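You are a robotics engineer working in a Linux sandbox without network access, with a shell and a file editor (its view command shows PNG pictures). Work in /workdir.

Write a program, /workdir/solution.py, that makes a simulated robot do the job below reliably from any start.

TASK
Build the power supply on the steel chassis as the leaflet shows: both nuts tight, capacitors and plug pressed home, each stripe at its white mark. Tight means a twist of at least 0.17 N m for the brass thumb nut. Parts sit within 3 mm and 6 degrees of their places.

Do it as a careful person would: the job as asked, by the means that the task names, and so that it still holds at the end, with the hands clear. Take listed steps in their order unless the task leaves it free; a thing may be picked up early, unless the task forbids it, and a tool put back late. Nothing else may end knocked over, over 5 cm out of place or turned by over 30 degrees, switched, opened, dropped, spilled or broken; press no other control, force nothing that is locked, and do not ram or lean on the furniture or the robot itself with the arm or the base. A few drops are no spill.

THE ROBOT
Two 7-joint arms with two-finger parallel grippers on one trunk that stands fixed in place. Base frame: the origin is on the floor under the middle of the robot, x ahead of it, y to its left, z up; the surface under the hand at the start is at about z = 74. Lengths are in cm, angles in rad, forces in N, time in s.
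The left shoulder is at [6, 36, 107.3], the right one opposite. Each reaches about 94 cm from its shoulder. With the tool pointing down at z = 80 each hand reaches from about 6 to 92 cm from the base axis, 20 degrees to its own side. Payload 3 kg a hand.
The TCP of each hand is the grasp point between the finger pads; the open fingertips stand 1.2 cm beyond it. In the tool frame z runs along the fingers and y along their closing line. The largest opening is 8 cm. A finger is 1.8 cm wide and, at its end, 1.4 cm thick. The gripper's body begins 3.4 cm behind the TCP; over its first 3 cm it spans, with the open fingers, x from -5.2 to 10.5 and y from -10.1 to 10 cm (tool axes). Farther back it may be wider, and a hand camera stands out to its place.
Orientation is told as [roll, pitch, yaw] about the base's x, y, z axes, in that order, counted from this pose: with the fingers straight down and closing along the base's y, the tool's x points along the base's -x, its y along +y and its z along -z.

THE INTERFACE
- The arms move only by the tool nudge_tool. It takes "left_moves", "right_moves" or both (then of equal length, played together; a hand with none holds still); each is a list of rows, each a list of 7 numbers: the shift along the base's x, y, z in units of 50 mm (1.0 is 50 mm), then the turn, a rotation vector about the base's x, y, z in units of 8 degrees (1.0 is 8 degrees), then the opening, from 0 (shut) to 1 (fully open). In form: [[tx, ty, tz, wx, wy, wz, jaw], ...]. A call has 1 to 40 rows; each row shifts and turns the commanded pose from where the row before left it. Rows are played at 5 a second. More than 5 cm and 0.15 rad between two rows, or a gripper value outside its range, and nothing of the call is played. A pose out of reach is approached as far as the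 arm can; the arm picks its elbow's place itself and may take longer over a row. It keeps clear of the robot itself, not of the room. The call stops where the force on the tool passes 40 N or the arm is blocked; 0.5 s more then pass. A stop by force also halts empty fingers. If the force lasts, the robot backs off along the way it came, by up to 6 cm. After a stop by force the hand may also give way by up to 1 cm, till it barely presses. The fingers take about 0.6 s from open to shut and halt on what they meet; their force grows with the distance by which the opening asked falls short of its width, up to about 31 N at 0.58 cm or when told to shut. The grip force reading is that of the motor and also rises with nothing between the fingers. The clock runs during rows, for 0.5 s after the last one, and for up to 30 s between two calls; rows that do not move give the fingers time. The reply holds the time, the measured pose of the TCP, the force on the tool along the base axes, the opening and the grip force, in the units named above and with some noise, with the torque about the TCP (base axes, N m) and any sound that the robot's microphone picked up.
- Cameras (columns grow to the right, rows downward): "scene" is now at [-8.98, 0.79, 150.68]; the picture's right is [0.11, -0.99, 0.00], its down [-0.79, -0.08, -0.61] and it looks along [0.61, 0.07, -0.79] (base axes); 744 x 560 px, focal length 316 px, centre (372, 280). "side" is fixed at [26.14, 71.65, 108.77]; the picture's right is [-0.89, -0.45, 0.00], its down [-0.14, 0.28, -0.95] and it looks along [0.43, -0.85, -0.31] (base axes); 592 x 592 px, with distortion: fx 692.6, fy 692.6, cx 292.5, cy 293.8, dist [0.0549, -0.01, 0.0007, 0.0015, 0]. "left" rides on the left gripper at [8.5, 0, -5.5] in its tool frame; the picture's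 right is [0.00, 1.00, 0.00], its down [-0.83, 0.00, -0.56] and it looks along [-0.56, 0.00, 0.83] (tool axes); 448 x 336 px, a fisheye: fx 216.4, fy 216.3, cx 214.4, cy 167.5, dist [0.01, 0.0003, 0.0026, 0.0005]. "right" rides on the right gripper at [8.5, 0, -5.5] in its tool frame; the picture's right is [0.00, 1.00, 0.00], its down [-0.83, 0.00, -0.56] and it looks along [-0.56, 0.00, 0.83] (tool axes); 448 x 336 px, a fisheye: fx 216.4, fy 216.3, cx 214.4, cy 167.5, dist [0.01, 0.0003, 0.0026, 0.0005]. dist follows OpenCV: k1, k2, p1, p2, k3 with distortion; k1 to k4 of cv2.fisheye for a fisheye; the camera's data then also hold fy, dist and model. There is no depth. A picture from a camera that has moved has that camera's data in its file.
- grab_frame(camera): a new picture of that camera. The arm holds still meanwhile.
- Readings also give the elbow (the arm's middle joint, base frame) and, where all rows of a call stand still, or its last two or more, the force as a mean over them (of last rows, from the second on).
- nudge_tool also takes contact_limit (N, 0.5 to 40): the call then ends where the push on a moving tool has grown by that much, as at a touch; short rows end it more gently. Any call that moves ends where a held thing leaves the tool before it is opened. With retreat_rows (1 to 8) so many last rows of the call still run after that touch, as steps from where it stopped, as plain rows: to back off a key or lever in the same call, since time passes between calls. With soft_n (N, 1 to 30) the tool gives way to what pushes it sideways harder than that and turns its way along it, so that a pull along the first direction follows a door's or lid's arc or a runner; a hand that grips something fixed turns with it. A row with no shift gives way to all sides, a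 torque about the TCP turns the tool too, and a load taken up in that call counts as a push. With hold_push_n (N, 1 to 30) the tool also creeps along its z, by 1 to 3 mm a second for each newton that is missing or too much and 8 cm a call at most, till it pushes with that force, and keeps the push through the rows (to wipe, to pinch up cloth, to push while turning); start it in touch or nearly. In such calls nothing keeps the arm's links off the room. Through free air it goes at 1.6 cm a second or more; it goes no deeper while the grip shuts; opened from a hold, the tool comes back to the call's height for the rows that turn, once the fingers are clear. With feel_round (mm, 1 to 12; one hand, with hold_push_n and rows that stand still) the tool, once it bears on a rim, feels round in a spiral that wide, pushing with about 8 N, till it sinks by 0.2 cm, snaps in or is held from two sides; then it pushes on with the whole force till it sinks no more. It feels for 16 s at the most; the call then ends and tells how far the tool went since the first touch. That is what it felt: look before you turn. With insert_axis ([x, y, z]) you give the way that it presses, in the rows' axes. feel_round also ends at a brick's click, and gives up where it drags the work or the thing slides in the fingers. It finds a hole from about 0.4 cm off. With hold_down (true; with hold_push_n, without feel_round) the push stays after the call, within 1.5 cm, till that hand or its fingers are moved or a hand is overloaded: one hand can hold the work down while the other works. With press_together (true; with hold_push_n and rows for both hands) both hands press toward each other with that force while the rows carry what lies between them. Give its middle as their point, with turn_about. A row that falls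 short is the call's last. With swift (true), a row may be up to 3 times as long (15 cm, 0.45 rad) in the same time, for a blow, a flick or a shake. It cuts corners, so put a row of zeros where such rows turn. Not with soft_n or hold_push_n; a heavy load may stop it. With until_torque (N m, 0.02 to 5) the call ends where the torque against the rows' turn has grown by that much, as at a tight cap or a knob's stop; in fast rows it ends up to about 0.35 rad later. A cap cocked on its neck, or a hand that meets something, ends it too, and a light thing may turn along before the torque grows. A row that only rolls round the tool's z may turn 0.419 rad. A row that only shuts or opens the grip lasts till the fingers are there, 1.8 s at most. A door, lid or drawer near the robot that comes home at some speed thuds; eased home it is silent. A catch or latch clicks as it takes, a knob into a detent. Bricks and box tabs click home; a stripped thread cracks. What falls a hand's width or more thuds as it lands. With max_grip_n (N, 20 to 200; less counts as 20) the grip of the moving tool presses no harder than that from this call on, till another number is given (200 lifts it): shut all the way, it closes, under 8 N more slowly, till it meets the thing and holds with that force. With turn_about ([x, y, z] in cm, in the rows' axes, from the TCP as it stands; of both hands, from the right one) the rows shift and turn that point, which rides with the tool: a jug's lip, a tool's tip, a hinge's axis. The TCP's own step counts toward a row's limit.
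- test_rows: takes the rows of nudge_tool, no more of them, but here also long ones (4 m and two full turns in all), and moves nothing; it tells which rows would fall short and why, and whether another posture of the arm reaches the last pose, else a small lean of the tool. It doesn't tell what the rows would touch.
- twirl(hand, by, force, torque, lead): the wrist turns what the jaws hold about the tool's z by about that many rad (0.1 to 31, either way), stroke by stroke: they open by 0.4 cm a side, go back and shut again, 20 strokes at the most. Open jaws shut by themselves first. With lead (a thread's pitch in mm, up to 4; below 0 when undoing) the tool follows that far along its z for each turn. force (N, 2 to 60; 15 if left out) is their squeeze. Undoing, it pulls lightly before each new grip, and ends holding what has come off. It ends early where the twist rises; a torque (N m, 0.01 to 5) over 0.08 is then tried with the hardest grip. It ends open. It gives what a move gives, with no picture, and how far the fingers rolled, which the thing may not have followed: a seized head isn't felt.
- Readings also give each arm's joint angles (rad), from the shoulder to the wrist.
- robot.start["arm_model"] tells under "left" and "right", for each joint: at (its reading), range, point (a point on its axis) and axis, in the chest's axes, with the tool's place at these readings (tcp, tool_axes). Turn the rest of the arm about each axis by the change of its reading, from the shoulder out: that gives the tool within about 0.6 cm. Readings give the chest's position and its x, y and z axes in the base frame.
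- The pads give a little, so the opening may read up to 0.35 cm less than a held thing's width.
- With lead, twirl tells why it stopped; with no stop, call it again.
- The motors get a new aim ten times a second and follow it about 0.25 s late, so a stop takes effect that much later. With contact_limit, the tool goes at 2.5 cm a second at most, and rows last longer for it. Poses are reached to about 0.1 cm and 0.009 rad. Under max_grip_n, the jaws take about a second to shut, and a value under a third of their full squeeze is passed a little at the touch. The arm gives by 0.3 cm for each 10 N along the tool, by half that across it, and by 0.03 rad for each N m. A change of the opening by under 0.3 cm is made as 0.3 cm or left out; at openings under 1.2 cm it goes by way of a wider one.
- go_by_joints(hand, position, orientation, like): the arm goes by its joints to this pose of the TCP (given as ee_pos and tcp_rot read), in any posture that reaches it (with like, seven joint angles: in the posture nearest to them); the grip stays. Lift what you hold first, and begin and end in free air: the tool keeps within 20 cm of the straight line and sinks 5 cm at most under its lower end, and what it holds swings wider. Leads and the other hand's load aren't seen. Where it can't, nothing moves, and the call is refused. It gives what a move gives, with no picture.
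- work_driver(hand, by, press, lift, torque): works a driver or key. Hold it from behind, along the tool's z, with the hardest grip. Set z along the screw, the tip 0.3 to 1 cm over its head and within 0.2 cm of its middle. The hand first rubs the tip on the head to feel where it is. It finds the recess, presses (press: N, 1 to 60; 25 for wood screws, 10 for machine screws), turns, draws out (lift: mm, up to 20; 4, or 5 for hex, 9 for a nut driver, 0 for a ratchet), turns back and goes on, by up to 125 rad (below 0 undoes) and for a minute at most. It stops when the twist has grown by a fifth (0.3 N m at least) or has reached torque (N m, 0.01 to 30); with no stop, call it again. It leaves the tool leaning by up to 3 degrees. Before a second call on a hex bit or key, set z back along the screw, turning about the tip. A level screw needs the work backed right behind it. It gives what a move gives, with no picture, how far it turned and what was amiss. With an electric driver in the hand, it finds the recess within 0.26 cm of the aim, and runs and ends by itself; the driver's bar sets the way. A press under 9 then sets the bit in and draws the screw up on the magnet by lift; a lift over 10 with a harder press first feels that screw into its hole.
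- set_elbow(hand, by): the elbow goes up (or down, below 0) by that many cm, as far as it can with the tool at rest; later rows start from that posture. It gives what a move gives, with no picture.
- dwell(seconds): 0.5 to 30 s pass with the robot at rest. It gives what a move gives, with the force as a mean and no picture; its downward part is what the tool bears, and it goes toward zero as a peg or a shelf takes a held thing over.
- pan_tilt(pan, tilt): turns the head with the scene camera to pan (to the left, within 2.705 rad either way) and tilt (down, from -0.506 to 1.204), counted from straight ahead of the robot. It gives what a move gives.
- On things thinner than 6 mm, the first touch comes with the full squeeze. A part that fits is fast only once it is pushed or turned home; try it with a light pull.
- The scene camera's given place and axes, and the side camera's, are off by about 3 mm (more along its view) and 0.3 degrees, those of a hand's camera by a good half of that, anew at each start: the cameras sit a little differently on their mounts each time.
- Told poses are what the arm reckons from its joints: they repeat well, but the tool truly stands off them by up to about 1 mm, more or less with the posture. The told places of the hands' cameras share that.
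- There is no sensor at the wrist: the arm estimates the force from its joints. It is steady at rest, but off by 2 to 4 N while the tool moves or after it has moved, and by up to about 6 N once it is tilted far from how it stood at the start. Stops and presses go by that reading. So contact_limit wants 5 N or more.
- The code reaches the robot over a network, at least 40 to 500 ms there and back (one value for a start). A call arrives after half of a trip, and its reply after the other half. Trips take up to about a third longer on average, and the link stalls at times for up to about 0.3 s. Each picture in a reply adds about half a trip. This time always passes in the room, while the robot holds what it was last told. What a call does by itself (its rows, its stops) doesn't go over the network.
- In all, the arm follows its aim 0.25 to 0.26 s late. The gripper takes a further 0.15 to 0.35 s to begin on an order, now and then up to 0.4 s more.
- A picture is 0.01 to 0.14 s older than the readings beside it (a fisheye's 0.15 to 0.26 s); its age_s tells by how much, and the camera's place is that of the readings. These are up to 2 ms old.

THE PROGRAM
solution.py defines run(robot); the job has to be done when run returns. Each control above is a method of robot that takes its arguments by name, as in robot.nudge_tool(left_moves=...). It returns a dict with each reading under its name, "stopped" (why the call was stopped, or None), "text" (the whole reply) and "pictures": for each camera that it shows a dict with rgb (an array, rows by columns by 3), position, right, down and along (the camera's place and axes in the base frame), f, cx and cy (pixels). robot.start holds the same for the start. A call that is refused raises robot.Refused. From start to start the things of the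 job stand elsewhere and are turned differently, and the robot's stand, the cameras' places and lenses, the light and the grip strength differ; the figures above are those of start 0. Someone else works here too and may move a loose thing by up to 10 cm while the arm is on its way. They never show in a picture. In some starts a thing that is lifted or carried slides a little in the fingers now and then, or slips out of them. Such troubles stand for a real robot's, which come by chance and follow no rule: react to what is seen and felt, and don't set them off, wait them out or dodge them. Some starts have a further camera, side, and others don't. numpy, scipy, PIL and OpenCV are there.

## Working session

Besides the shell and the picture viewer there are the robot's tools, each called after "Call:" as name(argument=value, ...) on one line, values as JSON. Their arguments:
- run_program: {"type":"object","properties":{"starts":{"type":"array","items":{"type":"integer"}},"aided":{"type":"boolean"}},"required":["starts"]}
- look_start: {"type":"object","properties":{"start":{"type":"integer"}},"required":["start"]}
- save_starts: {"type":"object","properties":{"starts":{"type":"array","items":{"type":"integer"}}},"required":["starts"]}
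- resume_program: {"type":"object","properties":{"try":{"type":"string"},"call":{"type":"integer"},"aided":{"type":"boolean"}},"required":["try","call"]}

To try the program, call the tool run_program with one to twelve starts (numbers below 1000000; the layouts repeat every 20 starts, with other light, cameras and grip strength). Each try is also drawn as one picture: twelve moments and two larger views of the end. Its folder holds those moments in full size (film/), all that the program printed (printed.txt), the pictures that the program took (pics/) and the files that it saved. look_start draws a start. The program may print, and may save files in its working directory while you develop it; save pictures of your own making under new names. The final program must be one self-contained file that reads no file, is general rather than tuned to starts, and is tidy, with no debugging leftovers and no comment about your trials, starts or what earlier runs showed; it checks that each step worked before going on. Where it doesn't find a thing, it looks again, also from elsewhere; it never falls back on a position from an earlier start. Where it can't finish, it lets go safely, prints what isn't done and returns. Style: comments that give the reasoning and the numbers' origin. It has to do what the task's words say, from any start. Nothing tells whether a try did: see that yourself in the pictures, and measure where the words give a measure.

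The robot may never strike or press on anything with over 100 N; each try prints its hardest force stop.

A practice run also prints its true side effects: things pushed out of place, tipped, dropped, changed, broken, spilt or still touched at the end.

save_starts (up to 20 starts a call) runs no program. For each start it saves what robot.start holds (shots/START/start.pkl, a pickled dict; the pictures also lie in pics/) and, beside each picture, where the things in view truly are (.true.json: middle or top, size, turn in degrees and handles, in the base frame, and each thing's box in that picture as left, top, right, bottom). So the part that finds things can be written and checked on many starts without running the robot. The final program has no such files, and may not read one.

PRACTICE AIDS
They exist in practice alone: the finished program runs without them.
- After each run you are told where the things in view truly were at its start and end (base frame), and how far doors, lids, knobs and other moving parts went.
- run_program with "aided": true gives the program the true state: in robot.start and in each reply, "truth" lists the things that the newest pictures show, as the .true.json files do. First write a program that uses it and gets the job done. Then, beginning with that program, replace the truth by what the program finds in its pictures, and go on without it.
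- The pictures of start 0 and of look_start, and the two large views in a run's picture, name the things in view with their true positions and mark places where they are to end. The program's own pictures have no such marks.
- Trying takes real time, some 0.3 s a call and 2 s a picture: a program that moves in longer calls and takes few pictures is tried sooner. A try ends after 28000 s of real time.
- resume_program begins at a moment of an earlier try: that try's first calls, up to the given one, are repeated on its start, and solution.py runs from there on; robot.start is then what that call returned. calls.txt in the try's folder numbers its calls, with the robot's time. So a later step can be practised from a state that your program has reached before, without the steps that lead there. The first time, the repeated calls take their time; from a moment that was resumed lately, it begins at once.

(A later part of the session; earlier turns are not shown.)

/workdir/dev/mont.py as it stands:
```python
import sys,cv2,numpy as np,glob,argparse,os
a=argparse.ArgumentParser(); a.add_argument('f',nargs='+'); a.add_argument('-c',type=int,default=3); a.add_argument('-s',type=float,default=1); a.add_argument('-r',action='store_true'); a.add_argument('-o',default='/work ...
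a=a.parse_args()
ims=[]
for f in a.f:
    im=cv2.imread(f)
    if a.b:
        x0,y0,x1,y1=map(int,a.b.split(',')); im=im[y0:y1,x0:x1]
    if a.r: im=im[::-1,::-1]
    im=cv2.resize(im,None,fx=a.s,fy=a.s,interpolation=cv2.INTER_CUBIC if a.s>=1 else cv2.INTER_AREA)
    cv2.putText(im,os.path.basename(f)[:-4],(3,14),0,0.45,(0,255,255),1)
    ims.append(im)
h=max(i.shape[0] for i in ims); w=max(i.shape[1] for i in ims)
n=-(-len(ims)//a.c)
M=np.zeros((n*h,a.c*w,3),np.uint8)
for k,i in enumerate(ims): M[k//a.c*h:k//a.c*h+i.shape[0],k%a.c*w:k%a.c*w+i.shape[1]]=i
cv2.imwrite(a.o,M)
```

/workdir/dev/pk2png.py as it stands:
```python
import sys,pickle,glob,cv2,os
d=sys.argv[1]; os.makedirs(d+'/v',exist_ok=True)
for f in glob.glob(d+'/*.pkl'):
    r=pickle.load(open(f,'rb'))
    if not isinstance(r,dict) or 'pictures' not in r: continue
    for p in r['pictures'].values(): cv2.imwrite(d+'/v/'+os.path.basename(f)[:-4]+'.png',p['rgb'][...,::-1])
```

View /workdir/tmp/m.png

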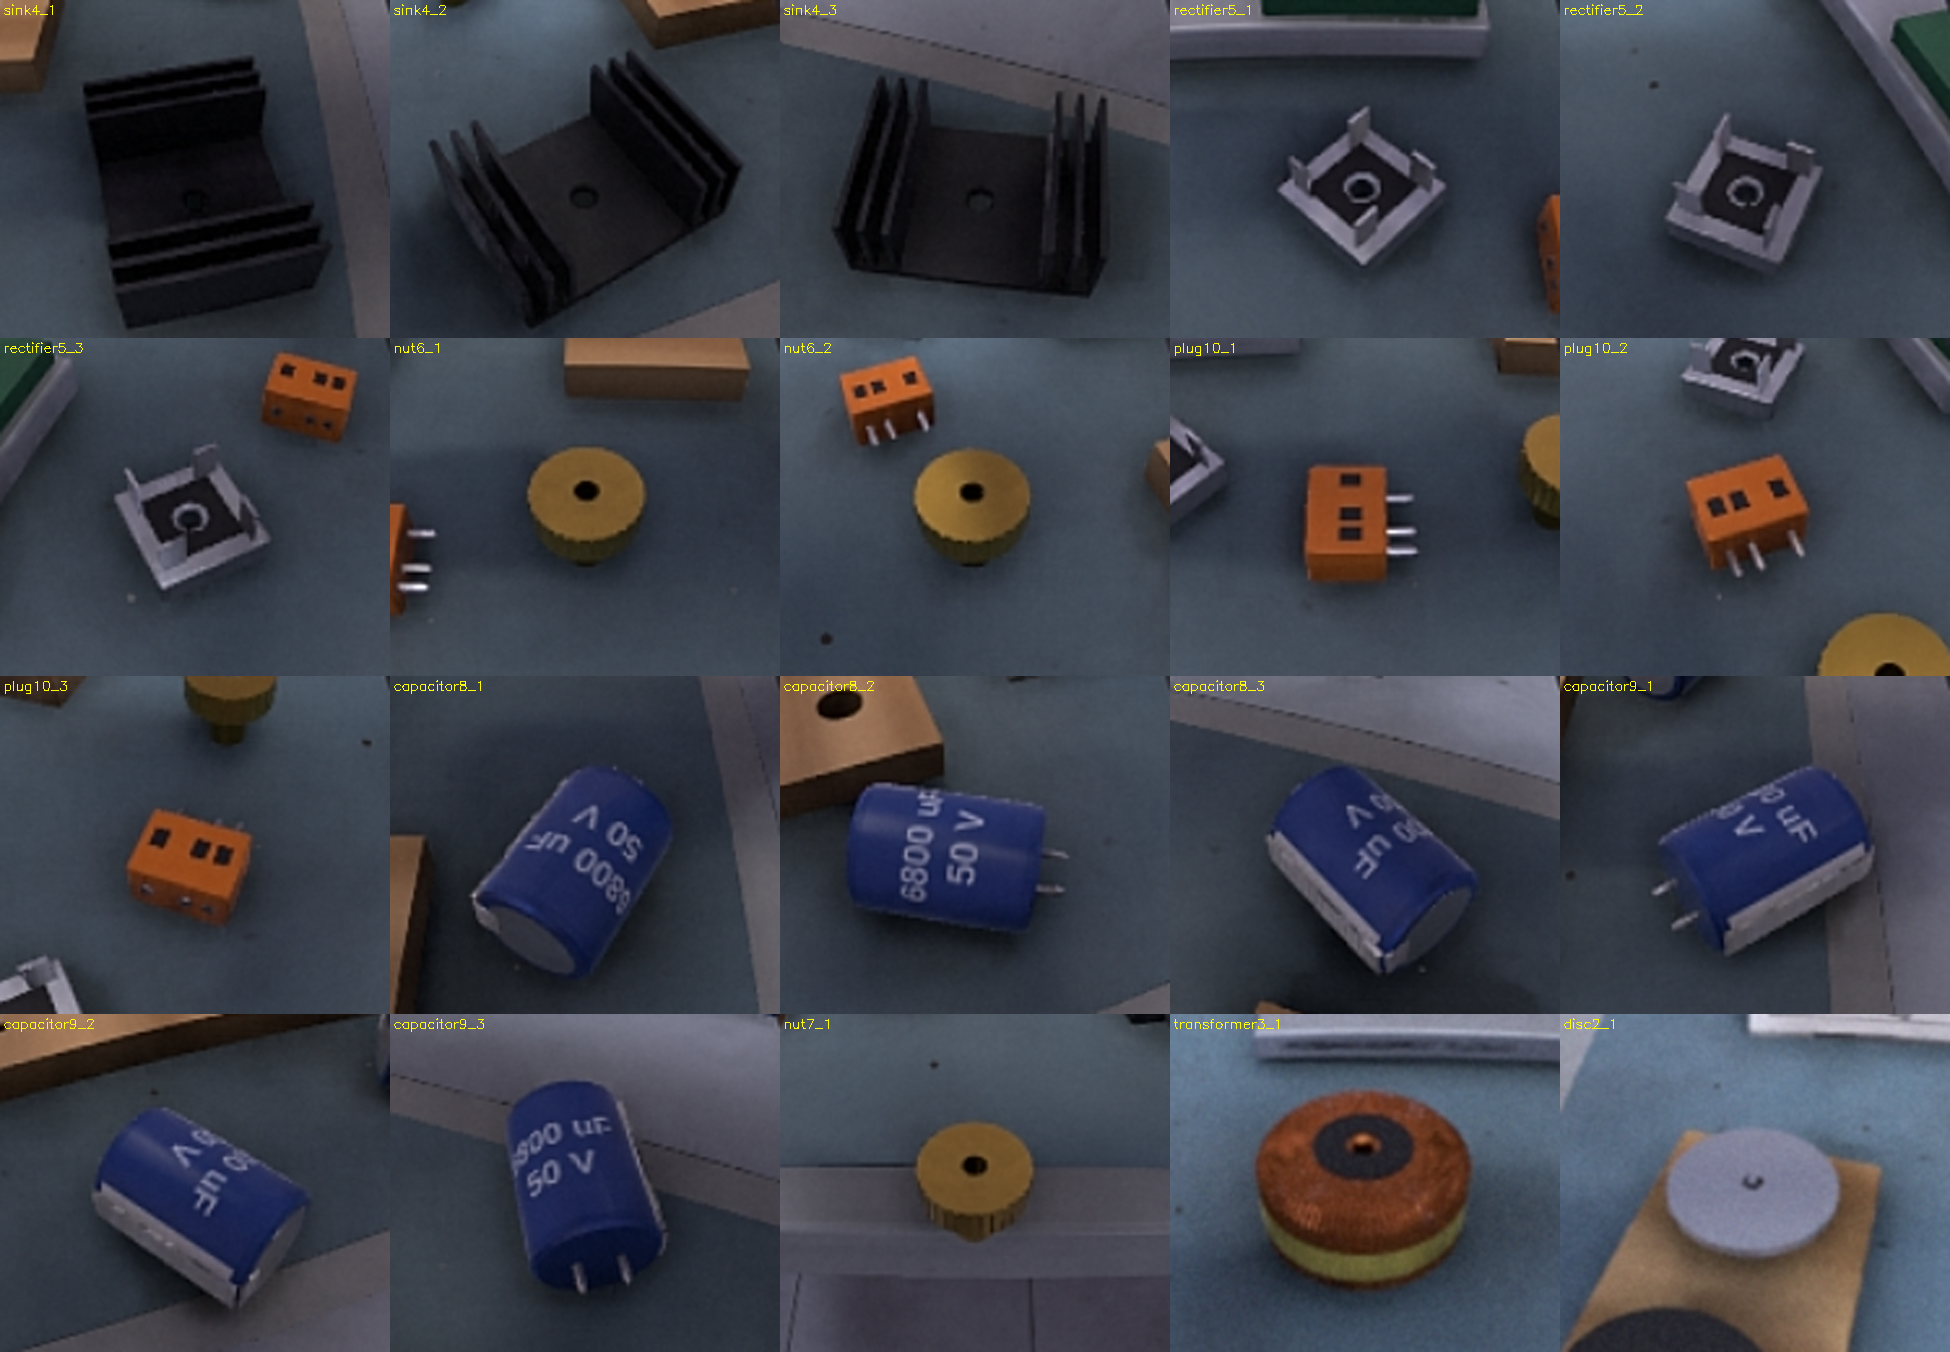

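```bash
cd /workdir; cat > dev/base.py <<'E'
import numpy as np, cv2, pickle, time
from scipy.spatial.transform import Rotation as Rot
np.set_printoptions(precision=3,suppress=True,linewidth=200)
DOWN = np.diag([-1.0, 1.0, -1.0])
def Rz(a): return Rot.from_rotvec([0,0,a]).as_matrix()
def Ry(a): return Rot.from_rotvec([0,a,0]).as_matrix()
def Rx(a): return Rot.from_rotvec([a,0,0]).as_matrix()
D=np.pi/180

class Arm:
    def __init__(s, robot, side):
        s.robot, s.side = robot, side
        s.take(robot.start); s.jaw = min(1,s.width/8); s.cp,s.cR=s.p.copy(),s.R.copy()
    def take(s, r):
        s.r = r
        s.p = np.array(r[s.side+'_ee_pos'])
        s.R = Rot.from_euler('xyz', r[s.side+'_tcp_rot']).as_matrix() @ DOWN
        s.width = r[s.side+'_width']; s.F=np.array(r[s.side+'_wrist_force']); s.q=np.array(r[s.side+'_joint angles'])
        return r
    def sync(s): s.cp,s.cR=s.p.copy(),s.R.copy()
    def rows(s, p, R=None, jaw=None, step=3.0):
        p0,R0=s.cp,s.cR
        R = R0 if R is None else R
        if jaw is not None: s.jaw = jaw
        d = np.array(p,float)-p0; w = Rot.from_matrix(R@R0.T).as_rotvec()
        n = max(1,int(np.ceil(max(np.linalg.norm(d)/step, np.linalg.norm(w)/0.14))))
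        s.cp,s.cR=np.array(p,float),R
        return [list(d/n/5)+list(w/n/(8*D))+[s.jaw]]*n
    def play(s, rows, **kw):
        for i in range(0,len(rows),40):
            r = s.take(s.robot.nudge_tool(**{s.side+'_moves':[list(map(float,x)) for x in rows[i:i+40]]}, **kw))
            if r['stopped']: print('STOP',r['stopped']); s.sync(); break
        return r
    def go(s, p, R=None, jaw=None, step=3.0, still=0, quiet=False, **kw):
        rows=s.rows(p,R,jaw,step); R=s.cR
        r=s.play(rows+[[0]*6+[s.jaw]]*still, **kw)
        if not quiet: print(s.side,'go',np.round(p,2),'err',np.round(s.p-p,2), 'rot', np.round(Rot.from_matrix(s.R@R.T).as_rotvec(),3), 'F',s.F,'w',s.width,'t',r['time'],'q',s.q.round(2))
        return r
    def pic(s, name=None):
        r=s.robot.grab_frame(camera=s.side); 
        p=r['pictures'][s.side]; r['p']=s.p; r['R']=s.R; r['width']=s.width; r['q']=s.q; r['read']={k:v for k,v in s.r.items() if k!='pictures'}
        if name: pickle.dump(r,open(name+'.pkl','wb'))
        return r
CAM=np.array([8.5,0,-5.5])
def cam_pose(c, yaw, pitch):
    """tool pose for camera at c, looking `pitch` off straight down toward heading yaw"""
    R=Rz(yaw)@Ry(-(pitch-34.2*D))@DOWN
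    return np.array(c,float)-R@CAM, R
E
cat > dev/e3.py <<'E'
def run(robot):
    L,Rr=Arm(robot,'left'),Arm(robot,'right')
    # right hand seen by the left camera
    Rr.go([48,-6,88],DOWN,jaw=0.4)
    p,R=cam_pose([48,22,92],-90*D,85*D)
    L.go([48,25,100],Rz(-90*D)@DOWN); L.go(p,R,still=2); L.pic('hand_0')
    Rr.go([48,-4,88],Rz(-90*D)@DOWN,still=2); L.pic('hand_1')
    Rr.go([48,-4,88],Rz(90*D)@DOWN,still=2); L.pic('hand_2')
    Rr.go([45,-35,100],DOWN,jaw=1)
    L.go([48,25,100],Rz(-90*D)@DOWN)
    # outline by touch, on the flat card to the left
    for th in [0,10,20,25,30,35,45,55,-10,-20,-30,-40,-45,-50,-55,-60,-70,-78]:
        R=Rz(-90*D)@Ry(-th*D)@DOWN
        y=50 if th>=0 else 72
        L.go([L.cp[0],L.cp[1],86],quiet=True); L.go([52,y,86],R,quiet=True)
        L.go([52,y,83 if th>30 else 80],quiet=True)
        r=L.go([52,y,74],step=0.25,contact_limit=5,quiet=True)
        print('tilt',th,'z',L.p,L.F,r['left_moment'],L.q)
        if th==0: print(r['text'])
    L.go([L.cp[0],L.cp[1],90])
    L.go([45,30,95],DOWN)
    # fine positioning
    for d in [(0,0,0),(.05,0,0),(.05,0,0),(-.05,0,0),(0,.03,0),(0,.03,0),(0,-.06,0),(0,0,-1),(0,0,-1),(0,0,1)]:
        L.go(L.cp+d); L.go(L.cp,still=3)
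E
cat dev/base.py dev/e3.py > solution.py
```

```text
(no output)
```

Call:
run_program(starts=[7], aided=true)

```text
start 7: the program ran to its end; ended at 195 s after 104 calls; force stops 0; side effects: none; picture: runs/004_start7/film.png
truly, at the start (base frame, cm): steel chassis middle [57.3, 0.0, 77.1], turned -90.0 degrees; rubber disc middle [43.0, 21.2, 76.3], turned 95.0 degrees; rubber disc middle [50.0, 21.9, 76.3], turned 95.0 degrees; steel disc middle [57.0, 22.5, 76.3], turned 95.0 degrees; ring transformer middle [45.8, -9.6, 75.5], turned -16.0 degrees; finned heat sink middle [48.1, -32.0, 75.0], turned -52.0 degrees; square rectifier middle [68.9, -10.0, 74.9], turned -115.0 degrees; brass thumb nut middle [40.4, -20.0, 75.2], turned 51.0 degrees; brass thumb nut middle [41.1, -28.6, 75.2], turned 25.0 degrees; blue capacitor middle [70.6, -26.9, 75.5], turned 177.0 degrees; blue capacitor middle [58.2, -30.7, 75.5], turned -139.0 degrees; orange terminal plug middle [49.1, -18.9, 75.9], turned 95.0 degrees; peg board middle [50.0, 21.9, 75.3], turned -85.0 degrees; capacitor block middle [54.9, -18.4, 74.7], turned -85.0 degrees; blue banana plug middle [60.7, -40.6, 74.6], turned 90.0 degrees; blue banana plug middle [60.7, -45.8, 74.6], turned 90.0 degrees
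truly, at the end (base frame, cm): steel chassis middle [57.3, 0.0, 77.1], turned -90.0 degrees; rubber disc middle [43.0, 21.2, 76.3], turned 95.0 degrees; rubber disc middle [50.0, 21.9, 76.3], turned 95.0 degrees; steel disc middle [57.0, 22.5, 76.3], turned 95.0 degrees; ring transformer middle [45.8, -9.6, 75.5], turned -16.0 degrees; finned heat sink middle [48.1, -32.0, 75.0], turned -52.0 degrees; square rectifier middle [68.9, -10.0, 74.9], turned -115.0 degrees; brass thumb nut middle [40.4, -20.0, 75.2], turned 51.0 degrees; brass thumb nut middle [41.1, -28.6, 75.2], turned 25.0 degrees; blue capacitor middle [70.6, -26.9, 75.5], turned 177.0 degrees; blue capacitor middle [58.2, -30.7, 75.5], turned -139.0 degrees; orange terminal plug middle [49.1, -18.9, 75.9], turned 95.0 degrees; peg board middle [50.0, 21.9, 75.3], turned -85.0 degrees; brown mailer right inner wall middle [52.6, 42.1, 74.2], turned to -0.0 degrees (shut 90.0, open 0.0); brown mailer right wall top middle [52.6, 46.1, 74.2], turned to 0.1 degrees (shut 90.0, open 0.0); blue banana lead middle [48.5, -43.2, 74.3]
truly, parts that move: brown mailer right inner wall turns from 90 (shut) to 0 (open) degrees: 0 at the start, 0 to 0 on the way, -0 at the end; brown mailer right wall top turns from 90 (shut) to 0 (open) degrees: 0 at the start, 0 to 0.1 on the way, 0.1 at the end; brown mailer right outer wall turns from 90 (shut) to 0 (open) degrees: -0 at the start, -0 to -0 on the way, 0 at the end; brown mailer right front ear turns from 90 (shut) to 0 (open) degrees: -0 at the start, -0 to -0 on the way, 0 at the end; brown mailer left outer wall turns from 90 (shut) to 0 (open) degrees: 0 at the start, 0 to 0 on the way, 0 at the end; brown mailer left wall top turns from 90 (shut) to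 0 (open) degrees: -0 at the start, -0 to -0 on the way, -0 at the end; brown mailer left front ear turns from 90 (shut) to 0 (open) degrees: 0 at the start, 0 to 0 on the way, 0 at the end
30.  95. ] err [ 0.02 -0.02 -0.09] rot [ 0.     0.007 -0.004] F [0.4 0.2 0.8] w 8.01 t 177.2 q [ 2.1   0.68 -1.9   2.64  0.82  0.95 -0.45]
left go [45.1 30.  95. ] err [ 0.02 -0.02 -0.09] rot [ 0.     0.007 -0.004] F [0.3 0.1 0.9] w 8.01 t 178.6 q [ 2.1   0.68 -1.9   2.64  0.82  0.95 -0.45]
left go [45.05 30.   95.  ] err [-0.02 -0.03 -0.09] rot [ 0.     0.007 -0.004] F [1.3 0.1 1. ] w 8.01 t 179.4 q [ 2.11  0.68 -1.91  2.65  0.82  0.96 -0.45]
left go [45.05 30.   95.  ] err [-0.02 -0.02 -0.09] rot [ 0.     0.007 -0.004] F [1.  0.  1.1] w 8.01 t 180.9 q [ 2.11  0.68 -1.91  2.65  0.82  0.96 -0.45]
left go [45.05 30.03 95.  ] err [-0.02 -0.04 -0.09] rot [ 0.     0.007 -0.004] F [0.8 0.1 1.3] w 8.01 t 181.7 q [ 2.11  0.68 -1.91  2.65  0.82  0.96 -0.45]
left go [45.05 30.03 95.  ] err [-0.02 -0.05 -0.09] rot [ 0.     0.007 -0.004] F [0.9 0.1 1.1] w 8.01 t 183.2 q [ 2.11  0.68 -1.91  2.65  0.82  0.96 -0.45]
left go [45.05 30.06 95.  ] err [-0.02  0.03 -0.11] rot [ 0.     0.007 -0.004] F [ 0.7 -0.1  0.9] w 8.01 t 184.0 q [ 2.11  0.68 -1.91  2.65  0.82  0.95 -0.45]
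left go [45.05 30.06 95.  ] err [-0.02  0.02 -0.11] rot [ 0.     0.007 -0.004] F [ 0.8 -0.2  0.8] w 8.01 t 185.5 q [ 2.11  0.68 -1.91  2.65  0.82  0.95 -0.45]
left go [45.05 30.   95.  ] err [-0.03 -0.02 -0.1 ] rot [ 0.     0.007 -0.004] F [ 0.9 -0.1  0.7] w 8.01 t 186.3 q [ 2.11  0.68 -1.91  2.65  0.82  0.96 -0.45]
left go [45.05 30.   95.  ] err [-0.03 -0.02 -0.1 ] rot [ 0.     0.007 -0.004] F [ 1.1 -0.1  0.9] w 8.01 t 187.8 q [ 2.11  0.68 -1.91  2.65  0.82  0.96 -0.45]
left go [45.05 30.   94.  ] err [-0.04 -0.05 -0.06] rot [ 0.     0.007 -0.002] F [1.1 0.5 2.4] w 8.01 t 188.6 q [ 2.09  0.67 -1.87  2.65  0.83  0.92 -0.45]
left go [45.05 30.   94.  ] err [-0.04 -0.05 -0.04] rot [ 0.     0.007 -0.004] F [1.  0.4 2.4] w 8.01 t 190.1 q [ 2.09  0.67 -1.87  2.65  0.83  0.92 -0.45]
left go [45.05 30.   93.  ] err [-0.03 -0.06 -0.05] rot [ 0.     0.007 -0.004] F [ 1.3 -0.5  1.6] w 8.01 t 190.9 q [ 2.07  0.65 -1.84  2.66  0.85  0.89 -0.46]
left go [45.05 30.   93.  ] err [-0.02 -0.05 -0.03] rot [ 0.     0.007 -0.004] F [ 1.4 -0.5  1.4] w 8.01 t 192.4 q [ 2.07  0.65 -1.84  2.66  0.85  0.89 -0.46]
left go [45.05 30.   94.  ] err [-0.01 -0.05 -0.03] rot [ 0.     0.007 -0.004] F [ 0.8 -1.  -0.6] w 8.01 t 193.2 q [ 2.09  0.67 -1.87  2.65  0.84  0.92 -0.46]
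left go [45.05 30.   94.  ] err [-0.01 -0.05 -0.05] rot [ 0.     0.007 -0.004] F [ 0.8 -1.2 -0.8] w 8.01 t 194.6 q [ 2.09  0.67 -1.87  2.65  0.83  0.92 -0.45]
```

```bash
cd /workdir; d=$(ls -d runs/* | tail -1); grep -v -E '^(right_|chest|head|left_j|left_el)' $d/printed.txt | cut -c1-170 | awk '!/^STOP/ || c++<2' | head -60; python3 dev/pk2png.py $d; python3 dev/mont.py -r -c 3 -s 2.4 -b 85,20,345,250 $d/v/hand_*.png
```

```text
right go [48 -6 88] err [ 0.02 -0.09 -0.06] rot [-0.002  0.    -0.002] F [ 3.2 -1.   0.1] w 3.15 t 2.9 q [ 0.36  0.23  0.25  2.34 -0.1   0.58  0.7 ]
left go [ 48  25 100] err [-0.04  0.   -0.12] rot [-0.003  0.002 -0.005] F [ 0.6 -1.1  0.8] w 8.01 t 5.9 q [ 0.4  -0.24 -0.15  2.54 -0.04  0.85 -1.29]
left go [48.   12.37 95.11] err [-0.02  0.02 -0.04] rot [ 0.002 -0.    -0.   ] F [ 0.2  1.9 -0.9] w 8.01 t 8.4 q [ 0.66 -0.01 -0.35  2.52  1.32  0.86 -2.31]
right go [48 -4 88] err [ 0.04 -0.05 -0.06] rot [-0.004  0.002 -0.002] F [ 2.2 -1.9  0. ] w 3.15 t 12.1 q [ 1.12  0.28 -0.46  2.3   0.21  0.61  2.07]
right go [48 -4 88] err [ 0.06  0.   -0.03] rot [-0.002 -0.004 -0.002] F [ 2.1 -0.6 -0.7] w 3.15 t 17.9 q [ 0.67  0.25 -0.02  2.3   0.    0.59 -0.92]
right go [ 45 -35 100] err [-0.01 -0.01 -0.03] rot [ 0.004 -0.005 -0.004] F [ 1.4  0.6 -0.9] w 8.01 t 21.2 q [ 0.29 -0.4  -0.27  2.67 -0.13  0.85  0.13]
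left go [ 48  25 100] err [ 0.04  0.07 -0.04] rot [-0.    -0.004 -0.001] F [-0.1 -0.8 -0.7] w 8.01 t 23.2 q [ 0.41 -0.25 -0.15  2.54 -0.05  0.84 -1.28]
STOP stopped in row 20 (left hand): the force on the tool changed by as much as was asked; the commanded pose now lies on the row's line, as far along as the tool got
tilt 0 z [51.95 50.   75.53] [-0.4  0.   1.4] [0.08, 0.19, -0.14] [-0.047  0.496 -0.19   2.405  0.347  0.264 -2.124]
time: 33.0
left_ee_pos: [51.95, 50.0, 75.53]
left_tcp_rot: [0.0, 0.0, -1.572]
left_wrist_force: [-0.4, 0.0, 1.4]
left_moment: [0.08, 0.19, -0.14]
left_width: 8.01
left_grasp_force: 0.0
left joints allow a turn about the tool's z of: [2.618, -4.712]
stopped in row 20 (left hand): the force on the tool changed by as much as was asked; the commanded pose now lies on the row's line, as far along as the tool got
STOP stopped in row 19 (left hand): the force on the tool changed by as much as was asked; the commanded pose now lies on the row's line, as far along as the tool got
tilt 10 z [52.03 50.03 75.66] [0.2 0.2 1.7] [-0.11, 0.14, -0.06] [-0.119  0.496 -0.152  2.344  0.614  0.419 -2.405]
tilt 20 z [51.98 49.99 75.77] [0.3 0.7 0.4] [-0.17, 0.09, -0.24] [-0.176  0.515 -0.159  2.278  0.768  0.616 -2.578]
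tilt 25 z [51.98 50.01 75.8 ] [-0.3  0.2  0.5] [0.02, 0.1, -0.24] [-0.199  0.529 -0.168  2.246  0.812  0.709 -2.635]
tilt 30 z [52.02 49.98 75.78] [ 0.4 -0.2 -0.6] [-0.17, 0.14, -0.17] [-0.229  0.552 -0.171  2.21   0.846  0.808 -2.679]
tilt 35 z [51.99 50.07 75.81] [ 0.3 -0.7 -0.1] [0.0, 0.04, -0.21] [-0.262  0.578 -0.175  2.169  0.871  0.909 -2.719]
tilt 45 z [52.   49.95 77.5 ] [0.8 0.6 0.2] [0.03, 0.39, -0.33] [-0.316  0.595 -0.183  2.112  0.892  1.108 -2.751]
tilt 55 z [52.02 49.97 79.25] [ 0.9 -0.2  1.9] [-0.06, 0.09, -0.44] [-0.403  0.632 -0.159  2.037  0.897  1.309 -2.765]
tilt -10 z [51.91 72.02 75.65] [-0.7  0.6  1.7] [-0.16, 0.31, -0.13] [-0.225  0.693 -0.379  2.107  0.316  0.311 -2.379]
tilt -20 z [52.11 72.   75.74] [ 0.1 -0.5  2.1] [-0.08, 0.17, 0.07] [-0.075  0.735 -0.506  2.166  0.106  0.152 -2.115]
tilt -30 z [52.   72.01 75.82] [ 0.8  1.2 -0.1] [-0.21, 0.2, -0.08] [ 0.126  0.834 -0.689  2.204 -0.047  0.044 -1.857]
tilt -40 z [52.02 71.98 75.84] [1.  0.2 1.8] [-0.32, 0.35, 0.0] [ 0.328  0.995 -0.859  2.22  -0.133 -0.012 -1.623]
tilt -45 z [51.96 72.03 75.79] [ 1.  -0.5  1.4] [-0.33, 0.37, 0.03] [ 0.41   1.084 -0.923  2.227 -0.169 -0.037 -1.503]
tilt -50 z [51.96 72.03 75.73] [1.1 0.5 0.6] [0.0, 0.09, -0.03] [ 0.497  1.192 -0.983  2.227 -0.188 -0.044 -1.388]
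tilt -55 z [52.   71.99 75.93] [0.7 2.9 2.3] [-0.4, 0.4, -0.02] [ 0.564  1.276 -1.025  2.224 -0.209 -0.026 -1.295]
tilt -60 z [52.03 71.95 76.53] [2.4 0.6 2.2] [-0.25, 0.45, -0.03] [ 0.639  1.367 -1.066  2.227 -0.222 -0.005 -1.203]
tilt -70 z [51.96 72.02 77.63] [0.5 1.7 1.6] [-0.47, 0.38, -0.14] [ 0.757  1.538 -1.117  2.224 -0.215  0.065 -1.072]
tilt -78 z [52.02 71.98 78.44] [1.9 2.5 1.5] [-0.24, 0.49, 0.05] [ 0.833  1.658 -1.136  2.21  -0.22   0.145 -0.977]
left go [52.02 71.98 90.  ] err [-0.02  0.04  0.01] rot [0.001 0.001 0.002] F [ 1.9  1.6 -2. ] w 8.01 t 168.1 q [ 0.88  1.47 -1.32  2.36 -0.32  0.11 -1.12]
left go [45 30 95] err [ 0.   -0.09 -0.08] rot [0.    0.005 0.   ] F [0.7 0.6 0.9] w 8.01 t 171.7 q [ 2.11  0.69 -1.91  2.65  0.82  0.95 -0.45]
left go [45. 30. 95.] err [ 0.01  0.   -0.08] rot [ 0.     0.007 -0.004] F [0.8 0.2 0.9] w 8.01 t 172.6 q [ 2.11  0.68 -1.91  2.65  0.82  0.96 -0.45]
left go [45. 30. 95.] err [ 0.01  0.   -0.08] rot [ 0.     0.007 -0.004] F [1.  0.3 1.2] w 8.01 t 174.0 q [ 2.11  0.68 -1.91  2.65  0.82  0.96 -0.45]
left go [45.05 30.   95.  ] err [-0.04  0.   -0.08] rot [ 0.     0.007 -0.004] F [1.1 0.1 1.3] w 8.01 t 174.9 q [ 2.11  0.68 -1.91  2.65  0.82  0.96 -0.45]
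left go [45.05 30.   95.  ] err [-0.04  0.   -0.08] rot [ 0.     0.007 -0.004] F [1.  0.1 1.1] w 8.01 t 176.3 q [ 2.11  0.68 -1.91  2.65  0.82  0.96 -0.45]
left go [45.1 30.  95. ] err [ 0.02 -0.02 -0.09] rot [ 0.     0.007 -0.004] F [0.4 0.2 0.8] w 8.01 t 177.2 q [ 2.1   0.68 -1.9   2.64  0.82  0.95 -0.45]
left go [45.1 30.  95. ] err [ 0.02 -0.02 -0.09] rot [ 0.     0.007 -0.004] F [0.3 0.1 0.9] w 8.01 t 178.6 q [ 2.1   0.68 -1.9   2.64  0.82  0.95 -0.45]
left go [45.05 30.   95.  ] err [-0.02 -0.03 -0.09] rot [ 0.     0.007 -0.004] F [1.3 0.1 1. ] w 8.01 t 179.4 q [ 2.11  0.68 -1.91  2.65  0.82  0.96 -0.45]
left go [45.05 30.   95.  ] err [-0.02 -0.02 -0.09] rot [ 0.     0.007 -0.004] F [1.  0.  1.1] w 8.01 t 180.9 q [ 2.11  0.68 -1.91  2.65  0.82  0.96 -0.45]
left go [45.05 30.03 95.  ] err [-0.02 -0.04 -0.09] rot [ 0.     0.007 -0.004] F [0.8 0.1 1.3] w 8.01 t 181.7 q [ 2.11  0.68 -1.91  2.65  0.82  0.96 -0.45]
left go [45.05 30.03 95.  ] err [-0.02 -0.05 -0.09] rot [ 0.     0.007 -0.004] F [0.9 0.1 1.1] w 8.01 t 183.2 q [ 2.11  0.68 -1.91  2.65  0.82  0.96 -0.45]
left go [45.05 30.06 95.  ] err [-0.02  0.03 -0.11] rot [ 0.     0.007 -0.004] F [ 0.7 -0.1  0.9] w 8.01 t 184.0 q [ 2.11  0.68 -1.91  2.65  0.82  0.95 -0.45]
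left go [45.05 30.06 95.  ] err [-0.02  0.02 -0.11] rot [ 0.     0.007 -0.004] F [ 0.8 -0.2  0.8] w 8.01 t 185.5 q [ 2.11  0.68 -1.91  2.65  0.82  0.95 -0.45]
left go [45.05 30.   95.  ] err [-0.03 -0.02 -0.1 ] rot [ 0.     0.007 -0.004] F [ 0.9 -0.1  0.7] w 8.01 t 186.3 q [ 2.11  0.68 -1.91  2.65  0.82  0.96 -0.45]
left go [45.05 30.   95.  ] err [-0.03 -0.02 -0.1 ] rot [ 0.     0.007 -0.004] F [ 1.1 -0.1  0.9] w 8.01 t 187.8 q [ 2.11  0.68 -1.91  2.65  0.82  0.96 -0.45]
left go [45.05 30.   94.  ] err [-0.04 -0.05 -0.06] rot [ 0.     0.007 -0.002] F [1.1 0.5 2.4] w 8.01 t 188.6 q [ 2.09  0.67 -1.87  2.65  0.83  0.92 -0.45]
left go [45.05 30.   94.  ] err [-0.04 -0.05 -0.04] rot [ 0.     0.007 -0.004] F [1.  0.4 2.4] w 8.01 t 190.1 q [ 2.09  0.67 -1.87  2.65  0.83  0.92 -0.45]
left go [45.05 30.   93.  ] err [-0.03 -0.06 -0.05] rot [ 0.     0.007 -0.004] F [ 1.3 -0.5  1.6] w 8.01 t 190.9 q [ 2.07  0.65 -1.84  2.66  0.85  0.89 -0.46]
left go [45.05 30.   93.  ] err [-0.02 -0.05 -0.03] rot [ 0.     0.007 -0.004] F [ 1.4 -0.5  1.4] w 8.01 t 192.4 q [ 2.07  0.65 -1.84  2.66  0.85  0.89 -0.46]
left go [45.05 30.   94.  ] err [-0.01 -0.05 -0.03] rot [ 0.     0.007 -0.004] F [ 0.8 -1.  -0.6] w 8.01 t 193.2 q [ 2.09  0.67 -1.87  2.65  0.84  0.92 -0.46]
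left go [45.05 30.   94.  ] err [-0.01 -0.05 -0.05] rot [ 0.     0.007 -0.004] F [ 0.8 -1.2 -0.8] w 8.01 t 194.6 q [ 2.09  0.67 -1.87  2.65  0.83  0.92 -0.45]
```

View /workdir/tmp/m.png

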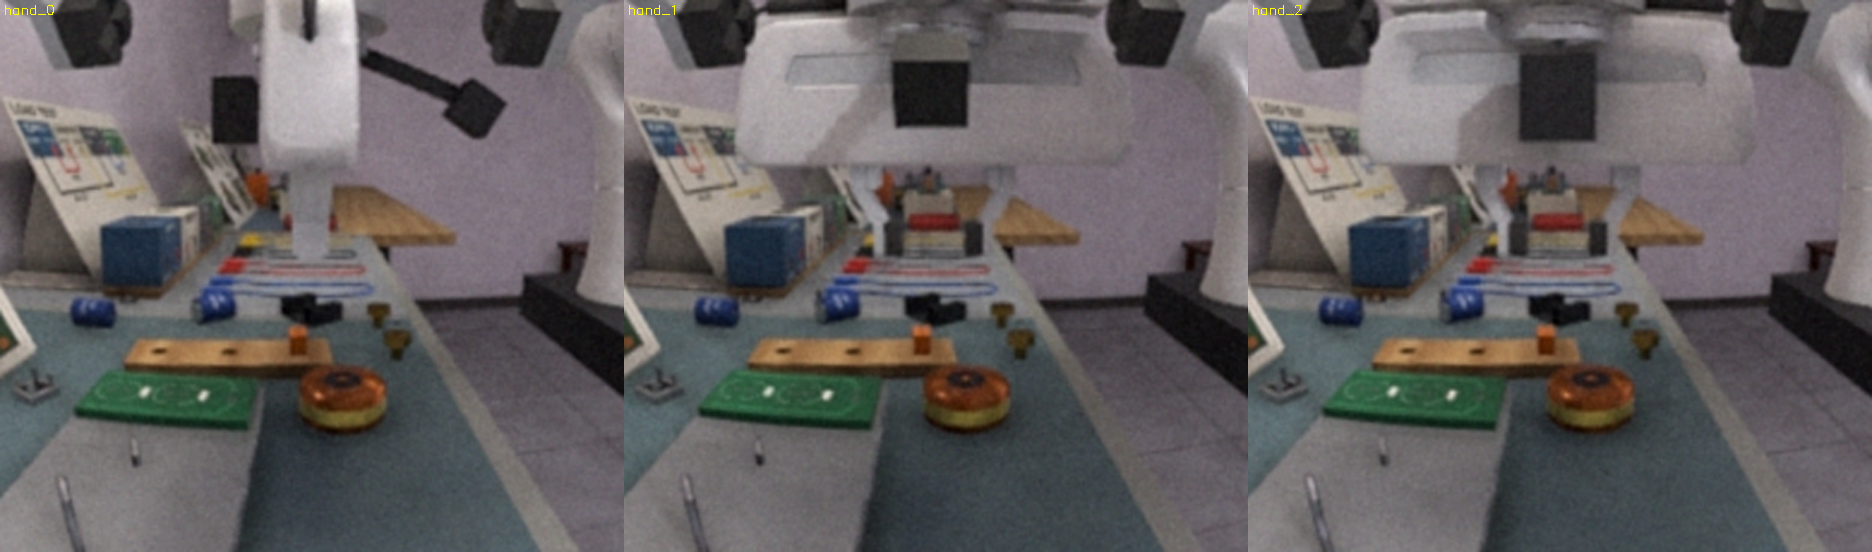

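```bash
cd /workdir; cat > tmp/mount.py <<'E'
import sys; sys.path.insert(0,'dev')
from base import *
for i in range(0,20,3):
    s=pickle.load(open(f'shots/{i}/start.pkl','rb'))
    for h in('left','right'):
        p=s['pictures'][h]; R=Rot.from_euler('xyz', s[h+'_tcp_rot']).as_matrix()@DOWN
        print(i,h,R.T@(p['position']-s[h+'_ee_pos']),(R.T@p['along']).round(4).tolist(),p['f'],p['fy'],p['cx'],p['cy'],p['dist'].tolist())
E
python3 tmp/mount.py
cat > dev/e4.py <<'E'
def run(robot):
    L,Rr=Arm(robot,'left'),Arm(robot,'right')
    T={}
    def note(r):
        for t in r['truth']: T[(t['name'],round(t['centre'][0]),round(t['centre'][1]))]=t
    note(robot.start)
    k=0
    for x,yl,yr in [(55,32,-28),(37,32,-28),(37,32,-7),(55,32,-7),(55,12,-28),(37,12,-28)]:
        a,b=L.rows([x,yl,94],DOWN,step=4.5),Rr.rows([x,yr,94],DOWN,step=4.5)
        n=max(len(a),len(b))+1; z=[[0]*6+[1]]
        r=robot.nudge_tool(left_moves=(a+z*n)[:n],right_moves=(b+z*n)[:n]); L.take(r); Rr.take(r)
        if k not in(2,3): note(L.pic(f'survey_l{k}'))
        if k<4: note(Rr.pic(f'survey_r{k}'))
        k+=1
    ch=[t for t in T.values() if 'chassis' in t['name']][-1]; c=np.array(ch['centre'])
    for A,sg in((L,1),(Rr,-1)):
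        (Rr if A is L else L).go([42,-sg*40,97],DOWN,step=4.5,quiet=True)
        b=np.arctan2(c[1]-sg*36,c[0]-6)
        for i,(yaw,tilt) in enumerate([(sg*80,0),(0,0),(0,25),(0,-30),(-sg*80,0),(-sg*160,0)]):
            R=Rz(b+yaw*D)@Ry(-tilt*D)@DOWN
            A.go([c[0],c[1],85],R,still=1,step=4.5,quiet=True); A.pic(f'cal_{A.side[0]}{i}')
        A.go([c[0],c[1],88],Rz(b)@DOWN,quiet=True)
        j=0
        for t in list(T.values()):
            n=t['name'].split()[-1]; p=np.array(t['centre'])
            if 'banana' in t['name'] or n not in('sink','rectifier','nut','capacitor','plug','disc','transformer','block'): continue
            if (p[1]>5)!=(A is L): continue
            z=t['foot_top_z'][1]+5
            A.go([p[0],p[1],88],DOWN,step=4.5,quiet=True); A.go([p[0],p[1],z],still=1,quiet=True); A.pic(f'{n}_{A.side[0]}{j}'); j+=1
            A.go([p[0],p[1],88],quiet=True)
E
cat dev/base.py dev/e4.py > solution.py
```

```text
0 left [ 8.52  0.06 -5.51] [-0.5638, 0.0011, 0.8259] 216.4 216.3 214.4 167.5 [0.01, 0.0003, 0.0026, 0.0005]
0 right [ 8.48   0.137 -5.45 ] [-0.5624, -0.0001, 0.8268] 216.4 216.3 214.4 167.5 [0.01, 0.0003, 0.0026, 0.0005]
3 left [ 8.53   0.056 -5.53 ] [-0.5617, 0.0021, 0.8273] 216.4 216.3 214.4 167.5 [0.01, 0.0003, 0.0026, 0.0005]
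3 right [ 8.47   0.127 -5.47 ] [-0.5621, 0.0004, 0.8271] 216.4 216.3 214.4 167.5 [0.01, 0.0003, 0.0026, 0.0005]
6 left [ 8.56  0.04 -5.52] [-0.5639, 0.0002, 0.8258] 216.4 216.3 214.4 167.5 [0.01, 0.0003, 0.0026, 0.0005]
6 right [ 8.48   0.157 -5.45 ] [-0.5637, -0.0011, 0.826] 216.4 216.3 214.4 167.5 [0.01, 0.0003, 0.0026, 0.0005]
9 left [ 8.55   0.059 -5.48 ] [-0.5616, 0.001, 0.8274] 216.4 216.3 214.4 167.5 [0.01, 0.0003, 0.0026, 0.0005]
9 right [ 8.47  0.14 -5.44] [-0.5617, 0.0, 0.8273] 216.4 216.3 214.4 167.5 [0.01, 0.0003, 0.0026, 0.0005]
12 left [ 8.54   0.043 -5.5  ] [-0.5614, 0.0016, 0.8276] 216.4 216.3 214.4 167.5 [0.01, 0.0003, 0.0026, 0.0005]
12 right [ 8.491  0.169 -5.473] [-0.5619, 0.002, 0.8273] 216.4 216.3 214.4 167.5 [0.01, 0.0003, 0.0026, 0.0005]
15 left [ 8.55  0.04 -5.5 ] [-0.5624, -0.0008, 0.8269] 216.4 216.3 214.4 167.5 [0.01, 0.0003, 0.0026, 0.0005]
15 right [ 8.44  0.17 -5.47] [-0.5621, -0.0008, 0.8271] 216.4 216.3 214.4 167.5 [0.01, 0.0003, 0.0026, 0.0005]
18 left [ 8.559  0.05  -5.517] [-0.5626, -0.0004, 0.8267] 216.4 216.3 214.4 167.5 [0.01, 0.0003, 0.0026, 0.0005]
18 right [ 8.483  0.145 -5.486] [-0.5633, -0.0001, 0.8262] 216.4 216.3 214.4 167.5 [0.01, 0.0003, 0.0026, 0.0005]
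```

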